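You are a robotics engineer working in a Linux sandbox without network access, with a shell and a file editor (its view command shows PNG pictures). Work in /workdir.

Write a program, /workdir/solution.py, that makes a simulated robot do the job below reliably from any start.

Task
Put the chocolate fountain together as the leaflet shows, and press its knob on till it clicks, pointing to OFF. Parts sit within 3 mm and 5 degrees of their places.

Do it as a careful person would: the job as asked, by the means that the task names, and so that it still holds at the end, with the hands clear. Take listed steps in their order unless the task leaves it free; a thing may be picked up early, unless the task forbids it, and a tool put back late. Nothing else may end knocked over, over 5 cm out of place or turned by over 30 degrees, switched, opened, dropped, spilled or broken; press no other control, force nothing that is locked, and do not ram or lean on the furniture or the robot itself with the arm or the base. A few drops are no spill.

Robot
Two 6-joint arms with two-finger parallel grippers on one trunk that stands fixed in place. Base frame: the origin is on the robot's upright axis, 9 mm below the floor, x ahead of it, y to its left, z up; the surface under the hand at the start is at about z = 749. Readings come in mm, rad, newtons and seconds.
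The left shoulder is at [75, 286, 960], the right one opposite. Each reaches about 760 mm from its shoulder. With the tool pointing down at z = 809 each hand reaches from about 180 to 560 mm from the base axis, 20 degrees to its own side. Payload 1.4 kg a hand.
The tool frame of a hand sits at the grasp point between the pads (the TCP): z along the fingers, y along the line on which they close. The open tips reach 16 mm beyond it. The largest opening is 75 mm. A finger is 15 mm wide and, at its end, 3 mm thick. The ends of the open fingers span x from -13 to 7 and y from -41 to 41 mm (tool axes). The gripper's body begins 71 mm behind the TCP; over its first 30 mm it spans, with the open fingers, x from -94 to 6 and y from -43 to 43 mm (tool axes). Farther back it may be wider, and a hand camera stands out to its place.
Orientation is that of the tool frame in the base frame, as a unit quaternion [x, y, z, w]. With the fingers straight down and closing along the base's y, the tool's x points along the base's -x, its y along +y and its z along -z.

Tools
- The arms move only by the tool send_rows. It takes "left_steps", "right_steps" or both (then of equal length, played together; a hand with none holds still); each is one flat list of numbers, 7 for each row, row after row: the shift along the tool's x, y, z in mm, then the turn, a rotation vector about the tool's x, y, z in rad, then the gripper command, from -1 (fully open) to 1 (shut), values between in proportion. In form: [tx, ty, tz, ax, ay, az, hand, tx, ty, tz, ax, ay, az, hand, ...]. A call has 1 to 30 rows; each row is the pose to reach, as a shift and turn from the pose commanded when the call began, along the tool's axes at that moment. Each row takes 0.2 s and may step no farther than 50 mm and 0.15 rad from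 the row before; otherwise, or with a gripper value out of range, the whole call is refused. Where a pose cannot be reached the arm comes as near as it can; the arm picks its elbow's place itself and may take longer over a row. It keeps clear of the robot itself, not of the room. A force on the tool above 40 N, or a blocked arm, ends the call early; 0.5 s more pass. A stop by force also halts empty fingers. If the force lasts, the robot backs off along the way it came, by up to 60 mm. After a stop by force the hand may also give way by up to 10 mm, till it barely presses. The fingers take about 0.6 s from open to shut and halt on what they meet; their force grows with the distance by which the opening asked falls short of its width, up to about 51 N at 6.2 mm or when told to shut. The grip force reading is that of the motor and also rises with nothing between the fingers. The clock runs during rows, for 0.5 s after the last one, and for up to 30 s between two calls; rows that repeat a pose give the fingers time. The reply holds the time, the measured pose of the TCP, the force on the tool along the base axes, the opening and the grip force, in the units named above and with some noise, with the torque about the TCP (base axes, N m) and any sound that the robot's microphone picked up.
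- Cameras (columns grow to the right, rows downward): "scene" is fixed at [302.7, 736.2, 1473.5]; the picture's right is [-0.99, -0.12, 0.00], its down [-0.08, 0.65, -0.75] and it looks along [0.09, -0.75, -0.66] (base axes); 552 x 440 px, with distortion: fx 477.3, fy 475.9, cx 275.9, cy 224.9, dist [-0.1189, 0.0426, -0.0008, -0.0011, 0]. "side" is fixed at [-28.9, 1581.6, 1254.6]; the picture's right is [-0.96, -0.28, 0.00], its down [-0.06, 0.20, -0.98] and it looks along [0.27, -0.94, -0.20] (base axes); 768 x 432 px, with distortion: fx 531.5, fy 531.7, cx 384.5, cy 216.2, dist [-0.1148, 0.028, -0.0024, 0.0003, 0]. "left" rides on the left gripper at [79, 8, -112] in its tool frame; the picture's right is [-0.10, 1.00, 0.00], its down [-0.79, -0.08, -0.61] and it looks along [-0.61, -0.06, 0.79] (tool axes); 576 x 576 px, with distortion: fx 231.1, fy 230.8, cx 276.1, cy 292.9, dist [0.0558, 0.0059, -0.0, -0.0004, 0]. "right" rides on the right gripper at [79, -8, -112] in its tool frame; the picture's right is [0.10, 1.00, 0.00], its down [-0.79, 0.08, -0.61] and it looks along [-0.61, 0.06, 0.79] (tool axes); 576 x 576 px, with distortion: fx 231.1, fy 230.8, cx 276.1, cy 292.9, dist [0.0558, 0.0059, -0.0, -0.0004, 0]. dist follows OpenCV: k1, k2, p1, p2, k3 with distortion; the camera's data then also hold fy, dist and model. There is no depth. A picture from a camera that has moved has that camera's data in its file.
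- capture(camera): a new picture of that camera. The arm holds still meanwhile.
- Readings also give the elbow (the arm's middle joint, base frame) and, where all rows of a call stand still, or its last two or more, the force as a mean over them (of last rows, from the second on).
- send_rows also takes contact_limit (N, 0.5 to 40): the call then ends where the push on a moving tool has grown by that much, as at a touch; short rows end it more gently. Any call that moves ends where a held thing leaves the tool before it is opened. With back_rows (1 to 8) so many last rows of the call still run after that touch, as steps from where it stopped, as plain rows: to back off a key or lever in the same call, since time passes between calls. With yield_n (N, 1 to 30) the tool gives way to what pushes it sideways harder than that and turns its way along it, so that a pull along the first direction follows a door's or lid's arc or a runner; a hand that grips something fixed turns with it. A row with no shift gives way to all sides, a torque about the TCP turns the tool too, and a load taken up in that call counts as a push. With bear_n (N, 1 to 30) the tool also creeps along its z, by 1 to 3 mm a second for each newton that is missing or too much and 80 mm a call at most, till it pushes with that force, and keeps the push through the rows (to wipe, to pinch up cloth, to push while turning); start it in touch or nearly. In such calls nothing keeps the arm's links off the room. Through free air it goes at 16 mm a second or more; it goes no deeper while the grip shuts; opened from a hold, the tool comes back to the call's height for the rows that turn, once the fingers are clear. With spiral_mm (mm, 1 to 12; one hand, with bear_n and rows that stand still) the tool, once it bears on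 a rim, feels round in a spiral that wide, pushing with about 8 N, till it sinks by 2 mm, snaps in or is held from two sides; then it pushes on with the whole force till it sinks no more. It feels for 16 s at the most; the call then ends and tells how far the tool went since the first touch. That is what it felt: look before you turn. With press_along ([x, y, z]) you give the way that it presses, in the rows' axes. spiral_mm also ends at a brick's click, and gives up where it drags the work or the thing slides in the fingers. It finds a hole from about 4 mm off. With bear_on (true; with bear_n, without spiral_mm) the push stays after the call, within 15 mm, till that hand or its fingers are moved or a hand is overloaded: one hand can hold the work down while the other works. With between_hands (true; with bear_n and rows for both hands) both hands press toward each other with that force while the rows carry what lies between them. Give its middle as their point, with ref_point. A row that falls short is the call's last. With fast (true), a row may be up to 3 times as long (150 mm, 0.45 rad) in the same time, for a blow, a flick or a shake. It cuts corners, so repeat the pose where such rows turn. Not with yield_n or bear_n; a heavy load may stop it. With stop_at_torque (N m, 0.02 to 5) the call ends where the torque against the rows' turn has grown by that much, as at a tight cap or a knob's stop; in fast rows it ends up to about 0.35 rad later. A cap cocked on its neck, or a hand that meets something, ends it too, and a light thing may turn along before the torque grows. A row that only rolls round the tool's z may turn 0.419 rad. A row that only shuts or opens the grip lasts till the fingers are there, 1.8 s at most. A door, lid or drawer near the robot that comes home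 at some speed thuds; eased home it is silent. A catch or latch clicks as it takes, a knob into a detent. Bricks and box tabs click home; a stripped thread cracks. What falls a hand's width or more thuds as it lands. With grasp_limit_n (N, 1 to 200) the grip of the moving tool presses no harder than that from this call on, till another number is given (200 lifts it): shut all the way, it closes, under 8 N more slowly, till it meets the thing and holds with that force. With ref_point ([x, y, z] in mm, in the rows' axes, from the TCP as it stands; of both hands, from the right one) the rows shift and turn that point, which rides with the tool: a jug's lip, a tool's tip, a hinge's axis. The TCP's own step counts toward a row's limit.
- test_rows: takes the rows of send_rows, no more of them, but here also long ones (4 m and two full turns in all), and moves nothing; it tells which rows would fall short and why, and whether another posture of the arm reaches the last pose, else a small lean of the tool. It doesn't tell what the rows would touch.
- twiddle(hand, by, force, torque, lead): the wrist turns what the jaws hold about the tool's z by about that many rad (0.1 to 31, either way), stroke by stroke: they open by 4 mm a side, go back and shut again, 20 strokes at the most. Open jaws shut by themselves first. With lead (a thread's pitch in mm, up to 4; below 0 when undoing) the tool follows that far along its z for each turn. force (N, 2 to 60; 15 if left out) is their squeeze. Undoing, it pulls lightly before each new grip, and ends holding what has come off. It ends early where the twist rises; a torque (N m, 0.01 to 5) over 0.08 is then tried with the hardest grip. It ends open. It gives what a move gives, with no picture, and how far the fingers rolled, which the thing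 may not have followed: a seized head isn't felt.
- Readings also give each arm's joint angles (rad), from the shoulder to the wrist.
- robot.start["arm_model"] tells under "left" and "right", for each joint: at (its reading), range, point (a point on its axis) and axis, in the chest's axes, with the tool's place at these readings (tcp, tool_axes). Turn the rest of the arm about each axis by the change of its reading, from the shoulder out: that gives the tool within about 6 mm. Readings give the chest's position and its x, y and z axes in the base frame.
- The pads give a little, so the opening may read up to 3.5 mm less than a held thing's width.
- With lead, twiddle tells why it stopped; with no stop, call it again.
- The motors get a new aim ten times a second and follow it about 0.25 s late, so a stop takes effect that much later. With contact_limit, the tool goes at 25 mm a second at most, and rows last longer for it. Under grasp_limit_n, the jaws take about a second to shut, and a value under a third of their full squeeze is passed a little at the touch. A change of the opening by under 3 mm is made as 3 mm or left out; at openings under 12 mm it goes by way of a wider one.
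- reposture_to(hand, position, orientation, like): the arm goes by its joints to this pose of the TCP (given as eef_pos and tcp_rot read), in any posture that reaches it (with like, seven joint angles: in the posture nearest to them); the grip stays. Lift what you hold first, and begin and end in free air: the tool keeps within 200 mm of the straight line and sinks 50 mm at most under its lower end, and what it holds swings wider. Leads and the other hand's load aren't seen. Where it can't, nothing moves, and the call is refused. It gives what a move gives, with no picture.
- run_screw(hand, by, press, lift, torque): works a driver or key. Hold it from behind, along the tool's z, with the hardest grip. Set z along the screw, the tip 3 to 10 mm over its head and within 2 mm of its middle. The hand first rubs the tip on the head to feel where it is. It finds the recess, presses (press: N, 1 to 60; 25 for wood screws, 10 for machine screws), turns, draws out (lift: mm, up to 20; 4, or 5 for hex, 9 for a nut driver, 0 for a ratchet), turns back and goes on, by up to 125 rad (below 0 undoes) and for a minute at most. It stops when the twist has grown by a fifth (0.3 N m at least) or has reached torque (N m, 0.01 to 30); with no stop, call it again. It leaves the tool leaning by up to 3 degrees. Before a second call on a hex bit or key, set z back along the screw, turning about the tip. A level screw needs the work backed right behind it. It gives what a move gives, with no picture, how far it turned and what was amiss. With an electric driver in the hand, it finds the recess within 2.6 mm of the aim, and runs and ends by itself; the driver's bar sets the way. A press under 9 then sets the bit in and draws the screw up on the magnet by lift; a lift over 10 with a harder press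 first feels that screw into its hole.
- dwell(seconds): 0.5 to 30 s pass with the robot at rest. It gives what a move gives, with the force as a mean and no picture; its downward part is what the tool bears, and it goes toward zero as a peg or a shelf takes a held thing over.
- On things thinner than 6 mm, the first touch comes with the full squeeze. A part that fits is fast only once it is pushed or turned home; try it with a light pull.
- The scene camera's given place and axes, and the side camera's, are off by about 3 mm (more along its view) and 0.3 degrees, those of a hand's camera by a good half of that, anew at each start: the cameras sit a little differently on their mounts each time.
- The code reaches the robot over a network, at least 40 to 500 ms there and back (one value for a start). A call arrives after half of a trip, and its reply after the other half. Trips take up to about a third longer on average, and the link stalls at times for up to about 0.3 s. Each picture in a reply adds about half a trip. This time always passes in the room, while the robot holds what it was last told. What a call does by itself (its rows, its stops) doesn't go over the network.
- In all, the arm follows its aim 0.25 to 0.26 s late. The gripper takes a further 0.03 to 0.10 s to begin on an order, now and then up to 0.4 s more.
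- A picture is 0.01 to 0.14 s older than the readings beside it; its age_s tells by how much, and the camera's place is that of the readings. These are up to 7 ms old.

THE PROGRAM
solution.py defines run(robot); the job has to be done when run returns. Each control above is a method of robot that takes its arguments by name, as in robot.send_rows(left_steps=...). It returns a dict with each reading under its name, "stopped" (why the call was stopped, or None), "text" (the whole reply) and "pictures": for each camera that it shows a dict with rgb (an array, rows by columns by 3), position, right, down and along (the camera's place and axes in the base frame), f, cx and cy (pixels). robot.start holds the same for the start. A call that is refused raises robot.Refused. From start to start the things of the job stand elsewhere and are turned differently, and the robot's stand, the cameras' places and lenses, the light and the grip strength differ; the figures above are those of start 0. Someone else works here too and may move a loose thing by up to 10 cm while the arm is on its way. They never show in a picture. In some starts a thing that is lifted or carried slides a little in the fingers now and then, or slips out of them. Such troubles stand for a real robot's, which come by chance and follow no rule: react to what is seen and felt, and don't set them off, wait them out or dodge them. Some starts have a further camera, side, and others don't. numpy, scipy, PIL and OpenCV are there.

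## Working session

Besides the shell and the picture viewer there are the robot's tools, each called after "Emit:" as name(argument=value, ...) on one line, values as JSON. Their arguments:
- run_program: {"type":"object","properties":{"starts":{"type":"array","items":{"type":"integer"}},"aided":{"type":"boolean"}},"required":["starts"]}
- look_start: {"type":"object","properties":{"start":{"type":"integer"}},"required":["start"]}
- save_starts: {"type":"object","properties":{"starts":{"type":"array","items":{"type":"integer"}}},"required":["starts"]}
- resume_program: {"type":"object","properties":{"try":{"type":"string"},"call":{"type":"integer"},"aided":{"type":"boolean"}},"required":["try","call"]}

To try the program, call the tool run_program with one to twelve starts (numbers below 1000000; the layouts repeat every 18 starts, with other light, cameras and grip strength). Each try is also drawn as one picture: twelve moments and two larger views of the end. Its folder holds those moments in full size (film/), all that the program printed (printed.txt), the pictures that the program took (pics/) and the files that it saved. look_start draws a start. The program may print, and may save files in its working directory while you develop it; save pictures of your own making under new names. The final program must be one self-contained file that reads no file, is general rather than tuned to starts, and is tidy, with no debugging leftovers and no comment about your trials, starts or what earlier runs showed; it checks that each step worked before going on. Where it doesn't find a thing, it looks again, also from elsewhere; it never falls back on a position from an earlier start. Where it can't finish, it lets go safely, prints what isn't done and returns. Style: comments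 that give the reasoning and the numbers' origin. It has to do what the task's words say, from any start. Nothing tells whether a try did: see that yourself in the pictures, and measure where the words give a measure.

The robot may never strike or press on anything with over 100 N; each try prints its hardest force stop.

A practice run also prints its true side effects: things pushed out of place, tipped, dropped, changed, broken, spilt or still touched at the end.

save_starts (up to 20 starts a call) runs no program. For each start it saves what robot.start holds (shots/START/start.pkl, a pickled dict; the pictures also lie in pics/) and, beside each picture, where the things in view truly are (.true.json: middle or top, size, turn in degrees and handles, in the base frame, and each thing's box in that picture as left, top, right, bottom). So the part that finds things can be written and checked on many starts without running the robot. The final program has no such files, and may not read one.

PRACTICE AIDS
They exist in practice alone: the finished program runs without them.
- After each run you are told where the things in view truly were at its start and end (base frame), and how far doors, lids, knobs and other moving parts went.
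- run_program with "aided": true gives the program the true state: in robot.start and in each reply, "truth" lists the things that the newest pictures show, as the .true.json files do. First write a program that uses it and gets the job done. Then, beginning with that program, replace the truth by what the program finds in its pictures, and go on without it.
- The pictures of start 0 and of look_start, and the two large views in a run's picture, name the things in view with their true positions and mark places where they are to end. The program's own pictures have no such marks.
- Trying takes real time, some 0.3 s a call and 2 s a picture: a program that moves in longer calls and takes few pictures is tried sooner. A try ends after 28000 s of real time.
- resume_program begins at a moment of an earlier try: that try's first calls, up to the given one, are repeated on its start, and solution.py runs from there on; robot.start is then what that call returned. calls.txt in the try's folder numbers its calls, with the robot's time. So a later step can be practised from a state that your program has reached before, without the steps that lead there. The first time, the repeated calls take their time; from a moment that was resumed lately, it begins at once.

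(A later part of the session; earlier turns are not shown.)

```bash
cd /workdir && wc -l src/*.py dev/*.py
```

```text
   176 src/a_geometry.py
   177 src/b_parts.py
   107 src/c_arm.py
   135 src/d_world.py
   296 src/e_vision.py
   245 src/f_plan.py
   126 src/g_job.py
   228 src/h_carry.py
    12 dev/aims.py
    82 dev/base0.py
     6 dev/build.py
    21 dev/cam.py
    35 dev/dims.py
    35 dev/dry.py
   124 dev/fit0.py
    36 dev/fit1.py
    40 dev/hooks.py
    27 dev/kin1.py
    42 dev/kin2.py
    21 dev/kin3.py
    25 dev/lib.py
     8 dev/plot.py
    28 dev/resurvey.py
    24 dev/sheet.py
    10 dev/show.py
    52 dev/stub.py
    56 dev/trace.py
  2174 total
```

```bash
cd /workdir && cat src/a_geometry.py src/b_parts.py src/c_arm.py
```

```text
import copy
import itertools

import cv2
import numpy as np
from scipy.sparse.csgraph import dijkstra
from scipy.spatial import ConvexHull
from scipy.spatial.transform import Rotation

UP = np.array([0.0, 0.0, 1.0])
SIDES = ("left", "right")
OTHER = {"left": "right", "right": "left"}


class Trouble(Exception):
    """A step did not work out; the caller looks again and decides what to do."""


# ---------------------------------------------------------------- poses (4 x 4, mm and rad)

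def turn(axis, angle):
    """Rotation about x, y or z (axis 0, 1, 2); angle may be an array."""
    angle = np.asarray(angle, float)
    R = np.zeros(angle.shape + (3, 3))
    i, j = (axis + 1) % 3, (axis + 2) % 3
    R[..., axis, axis] = 1
    R[..., i, i] = R[..., j, j] = np.cos(angle)
    R[..., j, i] = np.sin(angle)
    R[..., i, j] = -R[..., j, i]
    return R


def rotation(vector):
    return Rotation.from_rotvec(vector).as_matrix()


def rotvec(R):
    return Rotation.from_matrix(R).as_rotvec()


def pose(p=(0, 0, 0), R=np.eye(3)):
    p = np.asarray(p, float)
    T = np.zeros(np.broadcast_shapes(p.shape[:-1], R.shape[:-2]) + (4, 4))
    T[..., :3, :3], T[..., :3, 3], T[..., 3, 3] = R, p, 1
    return T


def inverse(T):
    R = np.swapaxes(T[..., :3, :3], -1, -2)
    return pose(-(R @ T[..., :3, 3:])[..., 0], R)


def apply(T, points):
    """Points (n, 3) or (3,) through one pose, or (n, 3) through k poses to (k, n, 3)."""
    points = np.asarray(points, float)
    if T.ndim == 2:
        return points @ T[:3, :3].T + T[:3, 3]
    return points @ np.swapaxes(T[:, :3, :3], 1, 2) + T[:, None, :3, 3]


def shifted(T, by):
    return pose(by) @ T


def unit(v):
    return v / (np.linalg.norm(v, axis=-1, keepdims=True) + 1e-12)


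def wrap(angle):
    return (angle + np.pi) % (2 * np.pi) - np.pi


def heading(v):
    return np.arctan2(v[1], v[0])


def level(angle):
    return np.array([np.cos(angle), np.sin(angle), 0.0])


def swing(a, b):
    """The least rotation that takes direction a to direction b."""
    axis = np.cross(a, b)
    return rotation(unit(axis) * np.arctan2(np.linalg.norm(axis), a @ b))


def lean(T):
    """Degrees between a pose's z axis and the vertical."""
    return np.degrees(np.arccos(np.clip(T[2, 2], -1, 1)))


def pointing(yaw, pitch):
    """Tool axes with the fingers raised by pitch degrees from straight down, toward heading yaw."""
    return turn(2, yaw) @ turn(1, np.pi - np.radians(pitch))


def first(row):
    return row[0]


HEADINGS = pose(R=turn(2, np.radians(np.arange(0, 360, 7.5))))


# ---------------------------------------------------------------- the arm
# Lengths and ranges are those of robot.start["arm_model"]. Joints are taken as (yaw, shoulder,
# elbow, wrist pitch, wrist yaw, roll) in the right arm's sense; the left arm reads mirrored.

ROOT = {"left": np.array([60.0, 300.0, 960.0]), "right": np.array([60.0, -300.0, 960.0])}
SHOULDER, UPPER_ARM, FOREARM, WRIST = 20.0, 264.0, 252.24, 74.0
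FOREARM_BEND = 0.2402
WRIST_TO_TCP = np.array([44.0, 0.0, 166.3])
Q_LOW = np.array([-2.5, -1.536, 0.42, -1.536, -1.536, -2.059])  # the elbow stays short of straight
Q_HIGH = np.array([2.5, 2.059, 3.054, 1.536, 1.536, 2.059])


def joints_from_reading(side, angles):
    s = -1 if side == "left" else 1
    return np.array([s * angles[0], angles[1], angles[3], angles[4],
                     s * (angles[5] - np.pi / 2), s * angles[6]])


def chain(side, q):
    """A point on each joint's axis, the axes and the tool's pose, for joints q (..., 6)."""
    Z = turn(2, q[..., 0])
    out, across = Z[..., 0], Z[..., 1]
    upper = q[..., 1:2]
    fore = upper + q[..., 2:3] - FOREARM_BEND
    hand = upper + q[..., 2:3] + q[..., 3:4]
    points = [ROOT[side] + 0 * out, ROOT[side] + SHOULDER * out]
    for length, angle in ((UPPER_ARM, upper), (FOREARM, fore), (WRIST, hand)):
        points.append(points[-1] + length * (np.sin(angle) * out + np.cos(angle) * UP))
    W = Z @ turn(1, hand[..., 0])
    R = W @ turn(0, q[..., 4]) @ turn(2, q[..., 5])
    axes = [Z[..., 2], across, across, across, W[..., 0], R[..., 2]]
    return np.stack(points + points[-1:], -2), np.stack(axes, -2), pose(points[-1] + R @ WRIST_TO_TCP, R)


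def forward(side, q):
    return chain(side, q)[2]


def backward(side, T):
    """Joints for tool poses (..., 4, 4), elbow up. Beyond reach the elbow comes out straight."""
    w = T[..., :3, 3] - T[..., :3, :3] @ WRIST_TO_TCP - ROOT[side]
    yaw = np.arctan2(w[..., 1], w[..., 0])
    M = turn(2, -yaw) @ T[..., :3, :3]
    hand = (np.arctan2(M[..., 0, 2], M[..., 2, 2]) + 1) % (2 * np.pi) - 1
    r = np.hypot(w[..., 0], w[..., 1]) - SHOULDER - WRIST * np.sin(hand)
    z = w[..., 2] - WRIST * np.cos(hand)
    bend = np.arccos(np.clip((r * r + z * z - UPPER_ARM ** 2 - FOREARM ** 2) / (2 * UPPER_ARM * FOREARM), -1, 1))
    upper = np.arctan2(r, z) - np.arctan2(FOREARM * np.sin(bend), UPPER_ARM + FOREARM * np.cos(bend))
    elbow = bend + FOREARM_BEND
    return np.stack([yaw, upper, elbow, hand - upper - elbow, -np.arcsin(np.clip(M[..., 1, 2], -1, 1)),
                     np.arctan2(M[..., 1, 0], M[..., 1, 1])], -1)


def joint_room(q):
    """How far (rad) the joint nearest to its limit is from it; below zero is out of reach."""
    return np.minimum(q - Q_LOW, Q_HIGH - q).min(-1)


def jacobian(side, q, point):
    """6 x 6: shift (mm) of a point that rides with the tool, and the tool's turn, for each rad."""
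    points, axes, _ = chain(side, q)
    return np.vstack([np.cross(axes, point - points).T, axes.T])


def joint_loads(side, q, load):
    """N m that the arm's own weight and a load (kg, place in the tool frame) put on each joint."""
    points, axes, T = chain(side, q)
    hand, along = points[..., 4, :], T[..., :3, 2]
    masses = [(1, 1.47, points[..., 1:3, :].mean(-2)), (2, 0.98, points[..., 2:4, :].mean(-2)),  # usual for such arms
              (3, 0.47, hand - 55 * axes[..., 4, :]), (4, 0.4, hand + 5 * along), (5, 0.7, hand + 75 * along),
              (5, load[0], T[..., :3, :3] @ load[1] + T[..., :3, 3])]
    lever = sum((np.arange(6) <= last)[:, None] * kg * (at[..., None, :] - points) for last, kg, at in masses)
    return 9.81e-3 * (axes[..., 1] * lever[..., 0] - axes[..., 0] * lever[..., 1])
# ---------------------------------------------------------------- the parts and the hand

class Shape:
    """A part in its own frame: origin in the middle of its foot, z up its axis.

    outline: (radius, height, how sharp a ring it shows there) along its section; blocks: (low, high) corners of
    what is not round; bulk: the section to keep clear of, where that is not the outline.
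    """

    CELL, BORDER = 0.5, 64.0

    def __init__(self, outline, kg=0.0, blocks=(), bulk=None):
        self.outline = np.array(outline, float)
        self.blocks = [np.array(b, float) for b in blocks]
        self.bulk = np.array(bulk or outline, float)[:, :2]
        self.kg = kg
        self.radius = self.bulk[:, 0].max()
        self.height = max([self.bulk[:, 1].max()] + [b[1, 2] for b in self.blocks])
        self.span = max([self.radius] + [np.hypot(*np.abs(b[:, :2]).max(0)) for b in self.blocks])
        free = np.ones((int((self.height + 2 * self.BORDER) / self.CELL),
                        int((self.radius + self.BORDER) / self.CELL)), np.uint8)
        cv2.fillPoly(free, [np.round((self.bulk + [0, self.BORDER]) / self.CELL).astype(np.int32)], 0)
        self.field = self.CELL * (cv2.distanceTransform(free, cv2.DIST_L2, 5)
                                  - cv2.distanceTransform(1 - free, cv2.DIST_L2, 5))
        skin = []
        for a, b in zip(self.bulk, np.roll(self.bulk, -1, 0)):
            for r, z in np.linspace(a, b, int(np.linalg.norm(b - a) / 22) + 1, endpoint=False):
                around = np.linspace(0, 2 * np.pi, int(r / 3) + 4, endpoint=False)
                skin += [(r * np.cos(t), r * np.sin(t), z) for t in around]
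        self.skin = np.array(skin + [corner for b in self.blocks for corner in itertools.product(*b.T)])
        self.lines = [np.array(pair) for b in self.blocks for pair in itertools.combinations(itertools.product(*b.T), 2)
                      if np.count_nonzero(np.subtract(*pair)) == 1]

    def distance(self, X):
        """From points in the part's frame to its surface; it tops out at BORDER."""
        rows = np.clip((X[:, 2] + self.BORDER) / self.CELL + 0.5, 0, self.field.shape[0] - 1).astype(int)
        cols = np.clip(np.hypot(X[:, 0], X[:, 1]) / self.CELL + 0.5, 0, self.field.shape[1] - 1).astype(int)
        return np.min([self.field[rows, cols]] + [box_distance(X, *b) for b in self.blocks], 0)

    def hides(self, X, eye):
        """Which points lie behind the part for an eye (all in the part's frame)."""
        d = unit(eye - X)[:, None] + 1e-9
        x, y, z = (X[:, None, i] for i in range(3))
        (r0, z0), (r1, z1) = self.outline[:-1, :2].T, self.outline[1:, :2].T
        flat = z0 == z1
        t = (z0 - z) / d[..., 2]
        r = np.hypot(x + t * d[..., 0], y + t * d[..., 1])
        hit = flat & (t > 0.3) & ((r - r0) * (r - r1) < 0)
        # Every other stretch of the outline is a cone; the ray meets it where a t^2 + 2 b t + c = 0.
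        taper = (r1 - r0) / (z1 - z0 + flat)
        radius, growth = r0 + taper * (z - z0), taper * d[..., 2]
        a = d[..., 0] ** 2 + d[..., 1] ** 2 - growth ** 2
        b = x * d[..., 0] + y * d[..., 1] - radius * growth
        square = b * b - a * (x * x + y * y - radius ** 2)
        for sign in (-1, 1):
            t = (sign * np.sqrt(np.maximum(square, 0)) - b) / a
            hit |= ~flat & (square > 1e-3) & (t > 0.3) & ((z + t * d[..., 2] - z0) * (z + t * d[..., 2] - z1) <= 0)
        return np.any([hit.any(1)] + [behind_planes(X, eye, box_planes(*b)) for b in self.blocks], 0)

    def edges(self, eye, focal):
        """Points some 4 pixels apart on the edges that an eye sees, their directions, and their sharpness."""
        pitch = 4 * np.linalg.norm(eye) / focal
        off_axis, X, along, trust = np.hypot(*eye[:2]), [], [], []
        lines = [(a, b, 1.0) for a, b in self.lines]
        for (r, z, sharp), (r1, z1, _) in zip(self.outline, np.roll(self.outline, -1, 0)):
            if sharp:
                ring = turn(2, np.linspace(0, 2 * np.pi, int(np.clip(2 * np.pi * r / pitch, 10, 70)), endpoint=False))
                X += [r * ring[..., 0] + z * UP]
                along += [ring[..., 1]]
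                trust += [sharp] * len(ring)
            graze = (r + (r1 - r) / max(z1 - z, 1e-9) * (eye[2] - z)) / off_axis
            if z1 > z + 5 and abs(graze) < 1:  # a wall, seen edge-on at two places
                for out in (level(heading(eye) + sign * np.arccos(graze)) for sign in (-1, 1)):
                    lines.append((r * out + z * UP, r1 * out + z1 * UP, 1.0))
        for a, b, sharp in lines:
            n = int(np.clip(np.linalg.norm(np.cross(b - a, unit(eye - a))) / pitch, 1, 14))
            X += [a + (np.arange(n)[:, None] + 0.5) / n * (b - a)]
            along += [np.tile(unit(b - a), (n, 1))]
            trust += [sharp] * n
        shown = ~self.hides(np.vstack(X), eye)
        return np.vstack(X)[shown], np.vstack(along)[shown], np.array(trust)[shown]


def box_planes(low, high):
    return np.block([[np.eye(3), -high[:, None]], [-np.eye(3), low[:, None]]])


def behind_planes(X, eye, planes):
    """Which points a convex solid hides from an eye."""
    outside = X @ planes[:, :3].T + planes[:, 3]
    rate = (eye - X) @ planes[:, :3].T + 1e-9
    enters = np.where(rate < 0, -outside / rate, 0.003).max(1)
    return np.maximum(enters, 0.003) < np.where(rate > 0, -outside / rate, 1).min(1)


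def ray_distance(X, eye, centres):
    """How near the line from each point to the eye comes to each centre: (points, centres)."""
    rays, to = X - eye, centres - eye
    length = (rays * rays).sum(1)[:, None]
    t = np.clip(rays @ to.T / length, 0, 1)
    return np.sqrt(np.maximum((to * to).sum(1) - 2 * t * (rays @ to.T) + t * t * length, 0))


def box_distance(X, low, high):
    d = np.maximum(low - X, X - high)
    return np.linalg.norm(np.maximum(d, 0), axis=-1) + np.minimum(d.max(-1), 0)


def tube(h, kg):
    return Shape([(17.5, 0, 0), (21, 0, 1), (21, h - 30, 1), (17, h - 30, 1), (17, h - 1.5, 1), (15.5, h, 0),
                  (13.4, h, 1), (13.4, 14, 0), (17.5, 14, 0)], kg)


def tier(r, h, kg):
    return Shape([(r, 0, 1), (23, h - 13, 1), (23, h, 1), (17.4, h, 1), (17.4, h - 16, 0), (r - 4, 0, 0)], kg)


# Sizes in mm, from fitting these outlines to close pictures taken from many sides.
SHAPES = {
    "base": Shape([(0, 0, 0), (80, 0, 0.3), (73, 68, 0.4), (50, 73, 0), (17, 75, 1), (17, 95.5, 1), (15.5, 97, 0),
                   (4, 97, 0), (4, 128.2, 1), (0, 129, 0)], blocks=[((70, -36, 0), (160, 36, 30))]),
    "shaft": Shape([(0, 0, 0), (8, 0, 0), (8, 2, 1), (3, 2, 0), (3, 10, 0), (0, 10, 0)]),
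    "peg": Shape([(0, 0, 0), (30, 0, 0), (30, 9, 1), (4, 10, 0), (4, 36, 0), (0, 36, 0)]),
    "basin": Shape([(17.5, 0, 1), (75, 0, 0), (93, 21, 0.6), (93, 40, 1), (89.5, 40, 1), (89.5, 21, 0), (74, 4, 0),
                    (17.5, 4, 1)], 0.25),
    "auger": Shape([(0, 0, 0), (11, 0, 1), (11, 34, 1), (5, 34, 0), (5, 192, 0), (0, 192, 0)], 0.03,
                   bulk=[(0, 0), (11, 0), (12, 34), (12, 188), (5, 192), (0, 192)]),
    "long tube": tube(100, 0.1),
    "large tier": tier(66, 36, 0.1),
    "medium tube": tube(76, 0.07),
    "medium tier": tier(53, 32, 0.07),
    "short tube": tube(60, 0.05),
    "small tier": tier(40, 28, 0.04),
    "crown": Shape([(17.5, 0, 0), (21, 0, 1), (21, 18, 0), (28, 24, 1), (28, 36, 1), (24.8, 36, 1), (24.8, 25, 0),
                    (13.4, 20, 0), (13.4, 14, 0), (17.5, 14, 0)], 0.04),
    "knob": Shape([(0, 0, 0), (16, 0, 1), (16, 6.5, 0.7), (0, 8, 0)], 0.01,
                  blocks=[((-15, -6, 7), (15, 6, 23.7)), ((3, -1.5, 23), (12.5, 1.5, 24))]),  # its fin, its white mark
}
SHAFT_ON_BASE = pose((124, 0, 30))  # the base's x axis points along its panel

# The robot, measured in its own cameras' pictures. The trunk is a plate and a mast.
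TRUNK = [((-80, -400, 790), (165, 400, 853)), ((-70, -35, 850), (0, 35, 1500))]
FINGER = np.unique(ConvexHull([(x, y, z) for z, back, thick in ((17.5, -5, 5), (-50, -94, 23), (-69, -94, 27))
                               for x in (back, 9) for y in (-1, thick)]).equations.round(5), axis=0)
WRIST_BALLS = np.array([(-44, 0, z, 30) for z in (-110, -130, -150, -175)] + [(-85, 0, -100, 16)]  # motors
                       + [(x, 0, -124, 10) for x in (0, 20, 40, 60)]  # the camera's stalk
                       + [(89.5, y, -122.5, 14.5) for y in (-12, 0, 12)])  # the camera


def hand_balls(gap):
    """The hand as balls (x, y, z, radius) in the tool frame."""
    balls = []
    for z in (16, 11, 6, -1, -8, -15, -25, -35, -47, -60):
        back = np.interp(-z, [-16, -6, 15, 35, 50], [-3, -13, -35, -60, -92])
        rib = np.interp(-z, [-16, -6, 15, 35, 69], [3, 4, 8, 15, 25]) / 2
        edge = np.interp(-z, [-16, 25, 60], [3, 7, 16]) / 2  # a finger thins toward its slanted edge
        for x, r in np.linspace((7.5 - rib, rib), (back + edge, edge), int((7.5 - back) / 14) + 2):
            balls += [(x, s * (gap / 2 + r), min(z, 14.5), r) for s in (-1, 1)]
    balls += [(x, y, -77, 11) for x in np.linspace(-82, -4, 5) for y in np.linspace(-33, 33, 5)]  # rack plate
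    return np.vstack([balls, WRIST_BALLS])


def hand_planes(gap):
    """The two fingers and the rack plate as convex solids in the tool frame."""
    finger = FINGER @ pose((0, -gap / 2, 0))
    return [finger, finger * [1, -1, 1, 1], box_planes(np.array([-94, -50, -90]), np.array([8, 50, -60]))]


def link_balls(points, axes):
    """Upper arm, forearm and wrist as balls, for k postures: centres (k, n, 3) and radii."""
    shoulder, elbow, wrist, hand = (points[:, i] for i in (1, 2, 3, 4))
    centres = [shoulder + t * (elbow - shoulder) for t in (0.4, 0.6, 0.8, 1)]
    centres += [elbow + t * (wrist - elbow) for t in (0.2, 0.4, 0.6, 0.8, 1)]
    centres += [hand - 62 * axes[:, 4], (hand + wrist) / 2 - 40 * axes[:, 4]]
    return np.stack(centres, 1), np.array([45, 45, 45, 55, 70, 62, 52, 45, 42, 35, 35], float)




# ---------------------------------------------------------------- driving a soft arm with friction

class Arm:
    """One arm, driven joint by joint in the frame of its own readings.

    A joint stays where it is until its aim is farther off than friction over stiffness: its lag.
    So a long move leads each aim by that lag. The last millimetres are made by shaking the aims
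    to and fro by a little over the lag, less and less, which leaves each joint in the middle.
    """

    STIFFNESS = np.array([80.0, 80.0, 80.0, 10.0, 10.0, 10.0])  # N m/rad: torque read over aim error
    LAG = np.array([0.005, 0.022, 0.016, 0.019, 0.013, 0.011])  # rad: aim less reading in slow sweeps
    DROOP = np.array([0, 0.0003, 0.0004, 0.0005, 0, 0])  # rad for each N m of the arm's own weight
    SHAKE = LAG * [1, 1, -1, 1, -1, -1]  # with these signs the joints' swings nearly cancel at the tool
    EMPTY = (0.0, np.zeros(3))

    def __init__(self, robot, side):
        self.robot, self.side = robot, side
        self.clicks = 0
        self.note(robot.start)
        self.aim = self.q.copy()
        self.grip = -1.0
        self.load = self.EMPTY  # kg, and where in the tool frame
        self.trim = np.zeros(6)  # what the joints were last seen to hang beyond that
        self.push = np.zeros(6)  # how far the aims are put beyond the joints in order to press
        self.travelled = np.zeros(6)

    def note(self, reply):
        """Joint readings are rounded to 0.1 degree, the TCP's to 0.1 mm: let the TCP refine them."""
        side = self.side
        self.reply = reply
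        q = joints_from_reading(side, reply[side + "_joint angles"])
        T = forward(side, q)
        R = Rotation.from_quat(reply[side + "_tcp_rot"]).as_matrix()
        miss = np.r_[reply[side + "_eef_pos"] - T[:3, 3], rotvec(R @ T[:3, :3].T)]
        scale = np.array([0.06] * 3 + [0.0006] * 3)
        J = jacobian(side, q, T[:3, 3]) / scale[:, None]
        self.q = q + np.linalg.solve(J.T @ J + np.eye(6) / 0.0006 ** 2, J.T @ (miss / scale))
        self.gap = reply[side + "_finger_gap"]
        self.clicks += "click" in reply["text"]
        self.force = np.array(reply[side + "_wrist_force"])

    def resting(self, q):
        """The aim under which joints at q feel no pull."""
        own = joint_loads(self.side, q, self.EMPTY)
        return q + self.push - self.trim - self.DROOP * own - (joint_loads(self.side, q, self.load) - own) / self.STIFFNESS

    def send(self, aims, **options):
        """Plays joint aims as rows, split where a step is over a row's 50 mm or 0.15 rad."""
        rows, last = [], self.aim
        for aim in np.clip(aims, Q_LOW + 0.005, Q_HIGH - 0.005):
            step = inverse(forward(self.side, last)) @ forward(self.side, aim)
            n = int(max(np.linalg.norm(step[:3, 3]) / 46, np.linalg.norm(rotvec(step[:3, :3])) / 0.13)) + 1
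            rows += [last + (aim - last) * (k + 1) / n for k in range(n)]
            last = aim
        while rows:
            steps = inverse(forward(self.side, self.aim)) @ forward(self.side, np.array(rows[:30]))
            turns = rotvec(steps[:, :3, :3])
            wide = np.nonzero(np.linalg.norm(turns, axis=1) > 1.5)[0]  # rotation vectors stretch beyond
            n = wide[0] if len(wide) else len(steps)
            flat = np.c_[steps[:n, :3, 3], turns[:n], np.full(n, self.grip)].ravel().tolist()
            self.note(self.robot.send_rows(**{self.side + "_steps": flat}, **options))
            self.aim, rows = rows[n - 1], rows[n:]
            if self.reply["stopped"] or "out of reach" in self.reply["text"]:
                why = self.reply["stopped"] or "out of reach"
                self.regain_aim()
                raise Trouble(f"the {self.side} arm was stopped: {why}")

    def regain_aim(self):
        """A call that ends early leaves the aim unknown; only reposture_to sets it outright."""
        for rise in (0, 8, 20, 40):
            self.aim = backward(self.side, shifted(forward(self.side, self.resting(self.q)), rise * UP))
            T = forward(self.side, self.aim)
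            try:
                self.note(self.robot.reposture_to(
                    hand=self.side, position=T[:3, 3].tolist(), like=self.reply[self.side + "_joint angles"],
                    orientation=Rotation.from_matrix(T[:3, :3]).as_quat().tolist()))
                return
            except self.robot.Refused:
                self.aim = self.resting(self.q)

    def follow(self, path):
        """Takes the joints along path (one row each) and leaves them at rest at its end."""
        steps = np.diff(np.vstack([self.q, path]), axis=0)
        travel = np.abs(steps).sum(0)
        self.travelled = self.travelled + travel
        self.trim = self.trim * np.exp(-travel.max() / 0.5)
        # A joint with next to no way to go is not led: it would only jump past its place.
        aims = self.resting(path) + 0.9 * self.LAG * np.sign(steps) * (travel > 0.003)
        self.send(np.vstack([aims, aims[-1], aims[-1], self.resting(path[-1])]))

    def shake(self, path, joints=1, swings=9, free=True):
        """Shakes the joints along path (two rows each), then lets the shaking die away at its end."""
        size = np.r_[np.full(len(path) - 1, 1.6), np.linspace(1.7, 1.0, swings)]
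        path = np.vstack([path] + [path[-1]] * (swings - 1))
        rest = self.resting(path)
        swung = rest + (size * (-1) ** np.arange(len(size))[::-1])[:, None] * self.SHAKE * joints
        self.travelled = self.travelled + np.abs(path[-1] - self.q) + 0.005 * joints
        self.send(np.stack([swung, rest], 1).reshape(-1, 6))
        if free:
            self.trim = self.trim + 0.6 * np.clip(self.q - path[-1], -0.012, 0.012) * joints

    def set_gap(self, mm, **options):
        self.grip = float(np.clip(1 - mm / 37.5, -1, 1))
        self.send([self.aim] * 2, **options)
```

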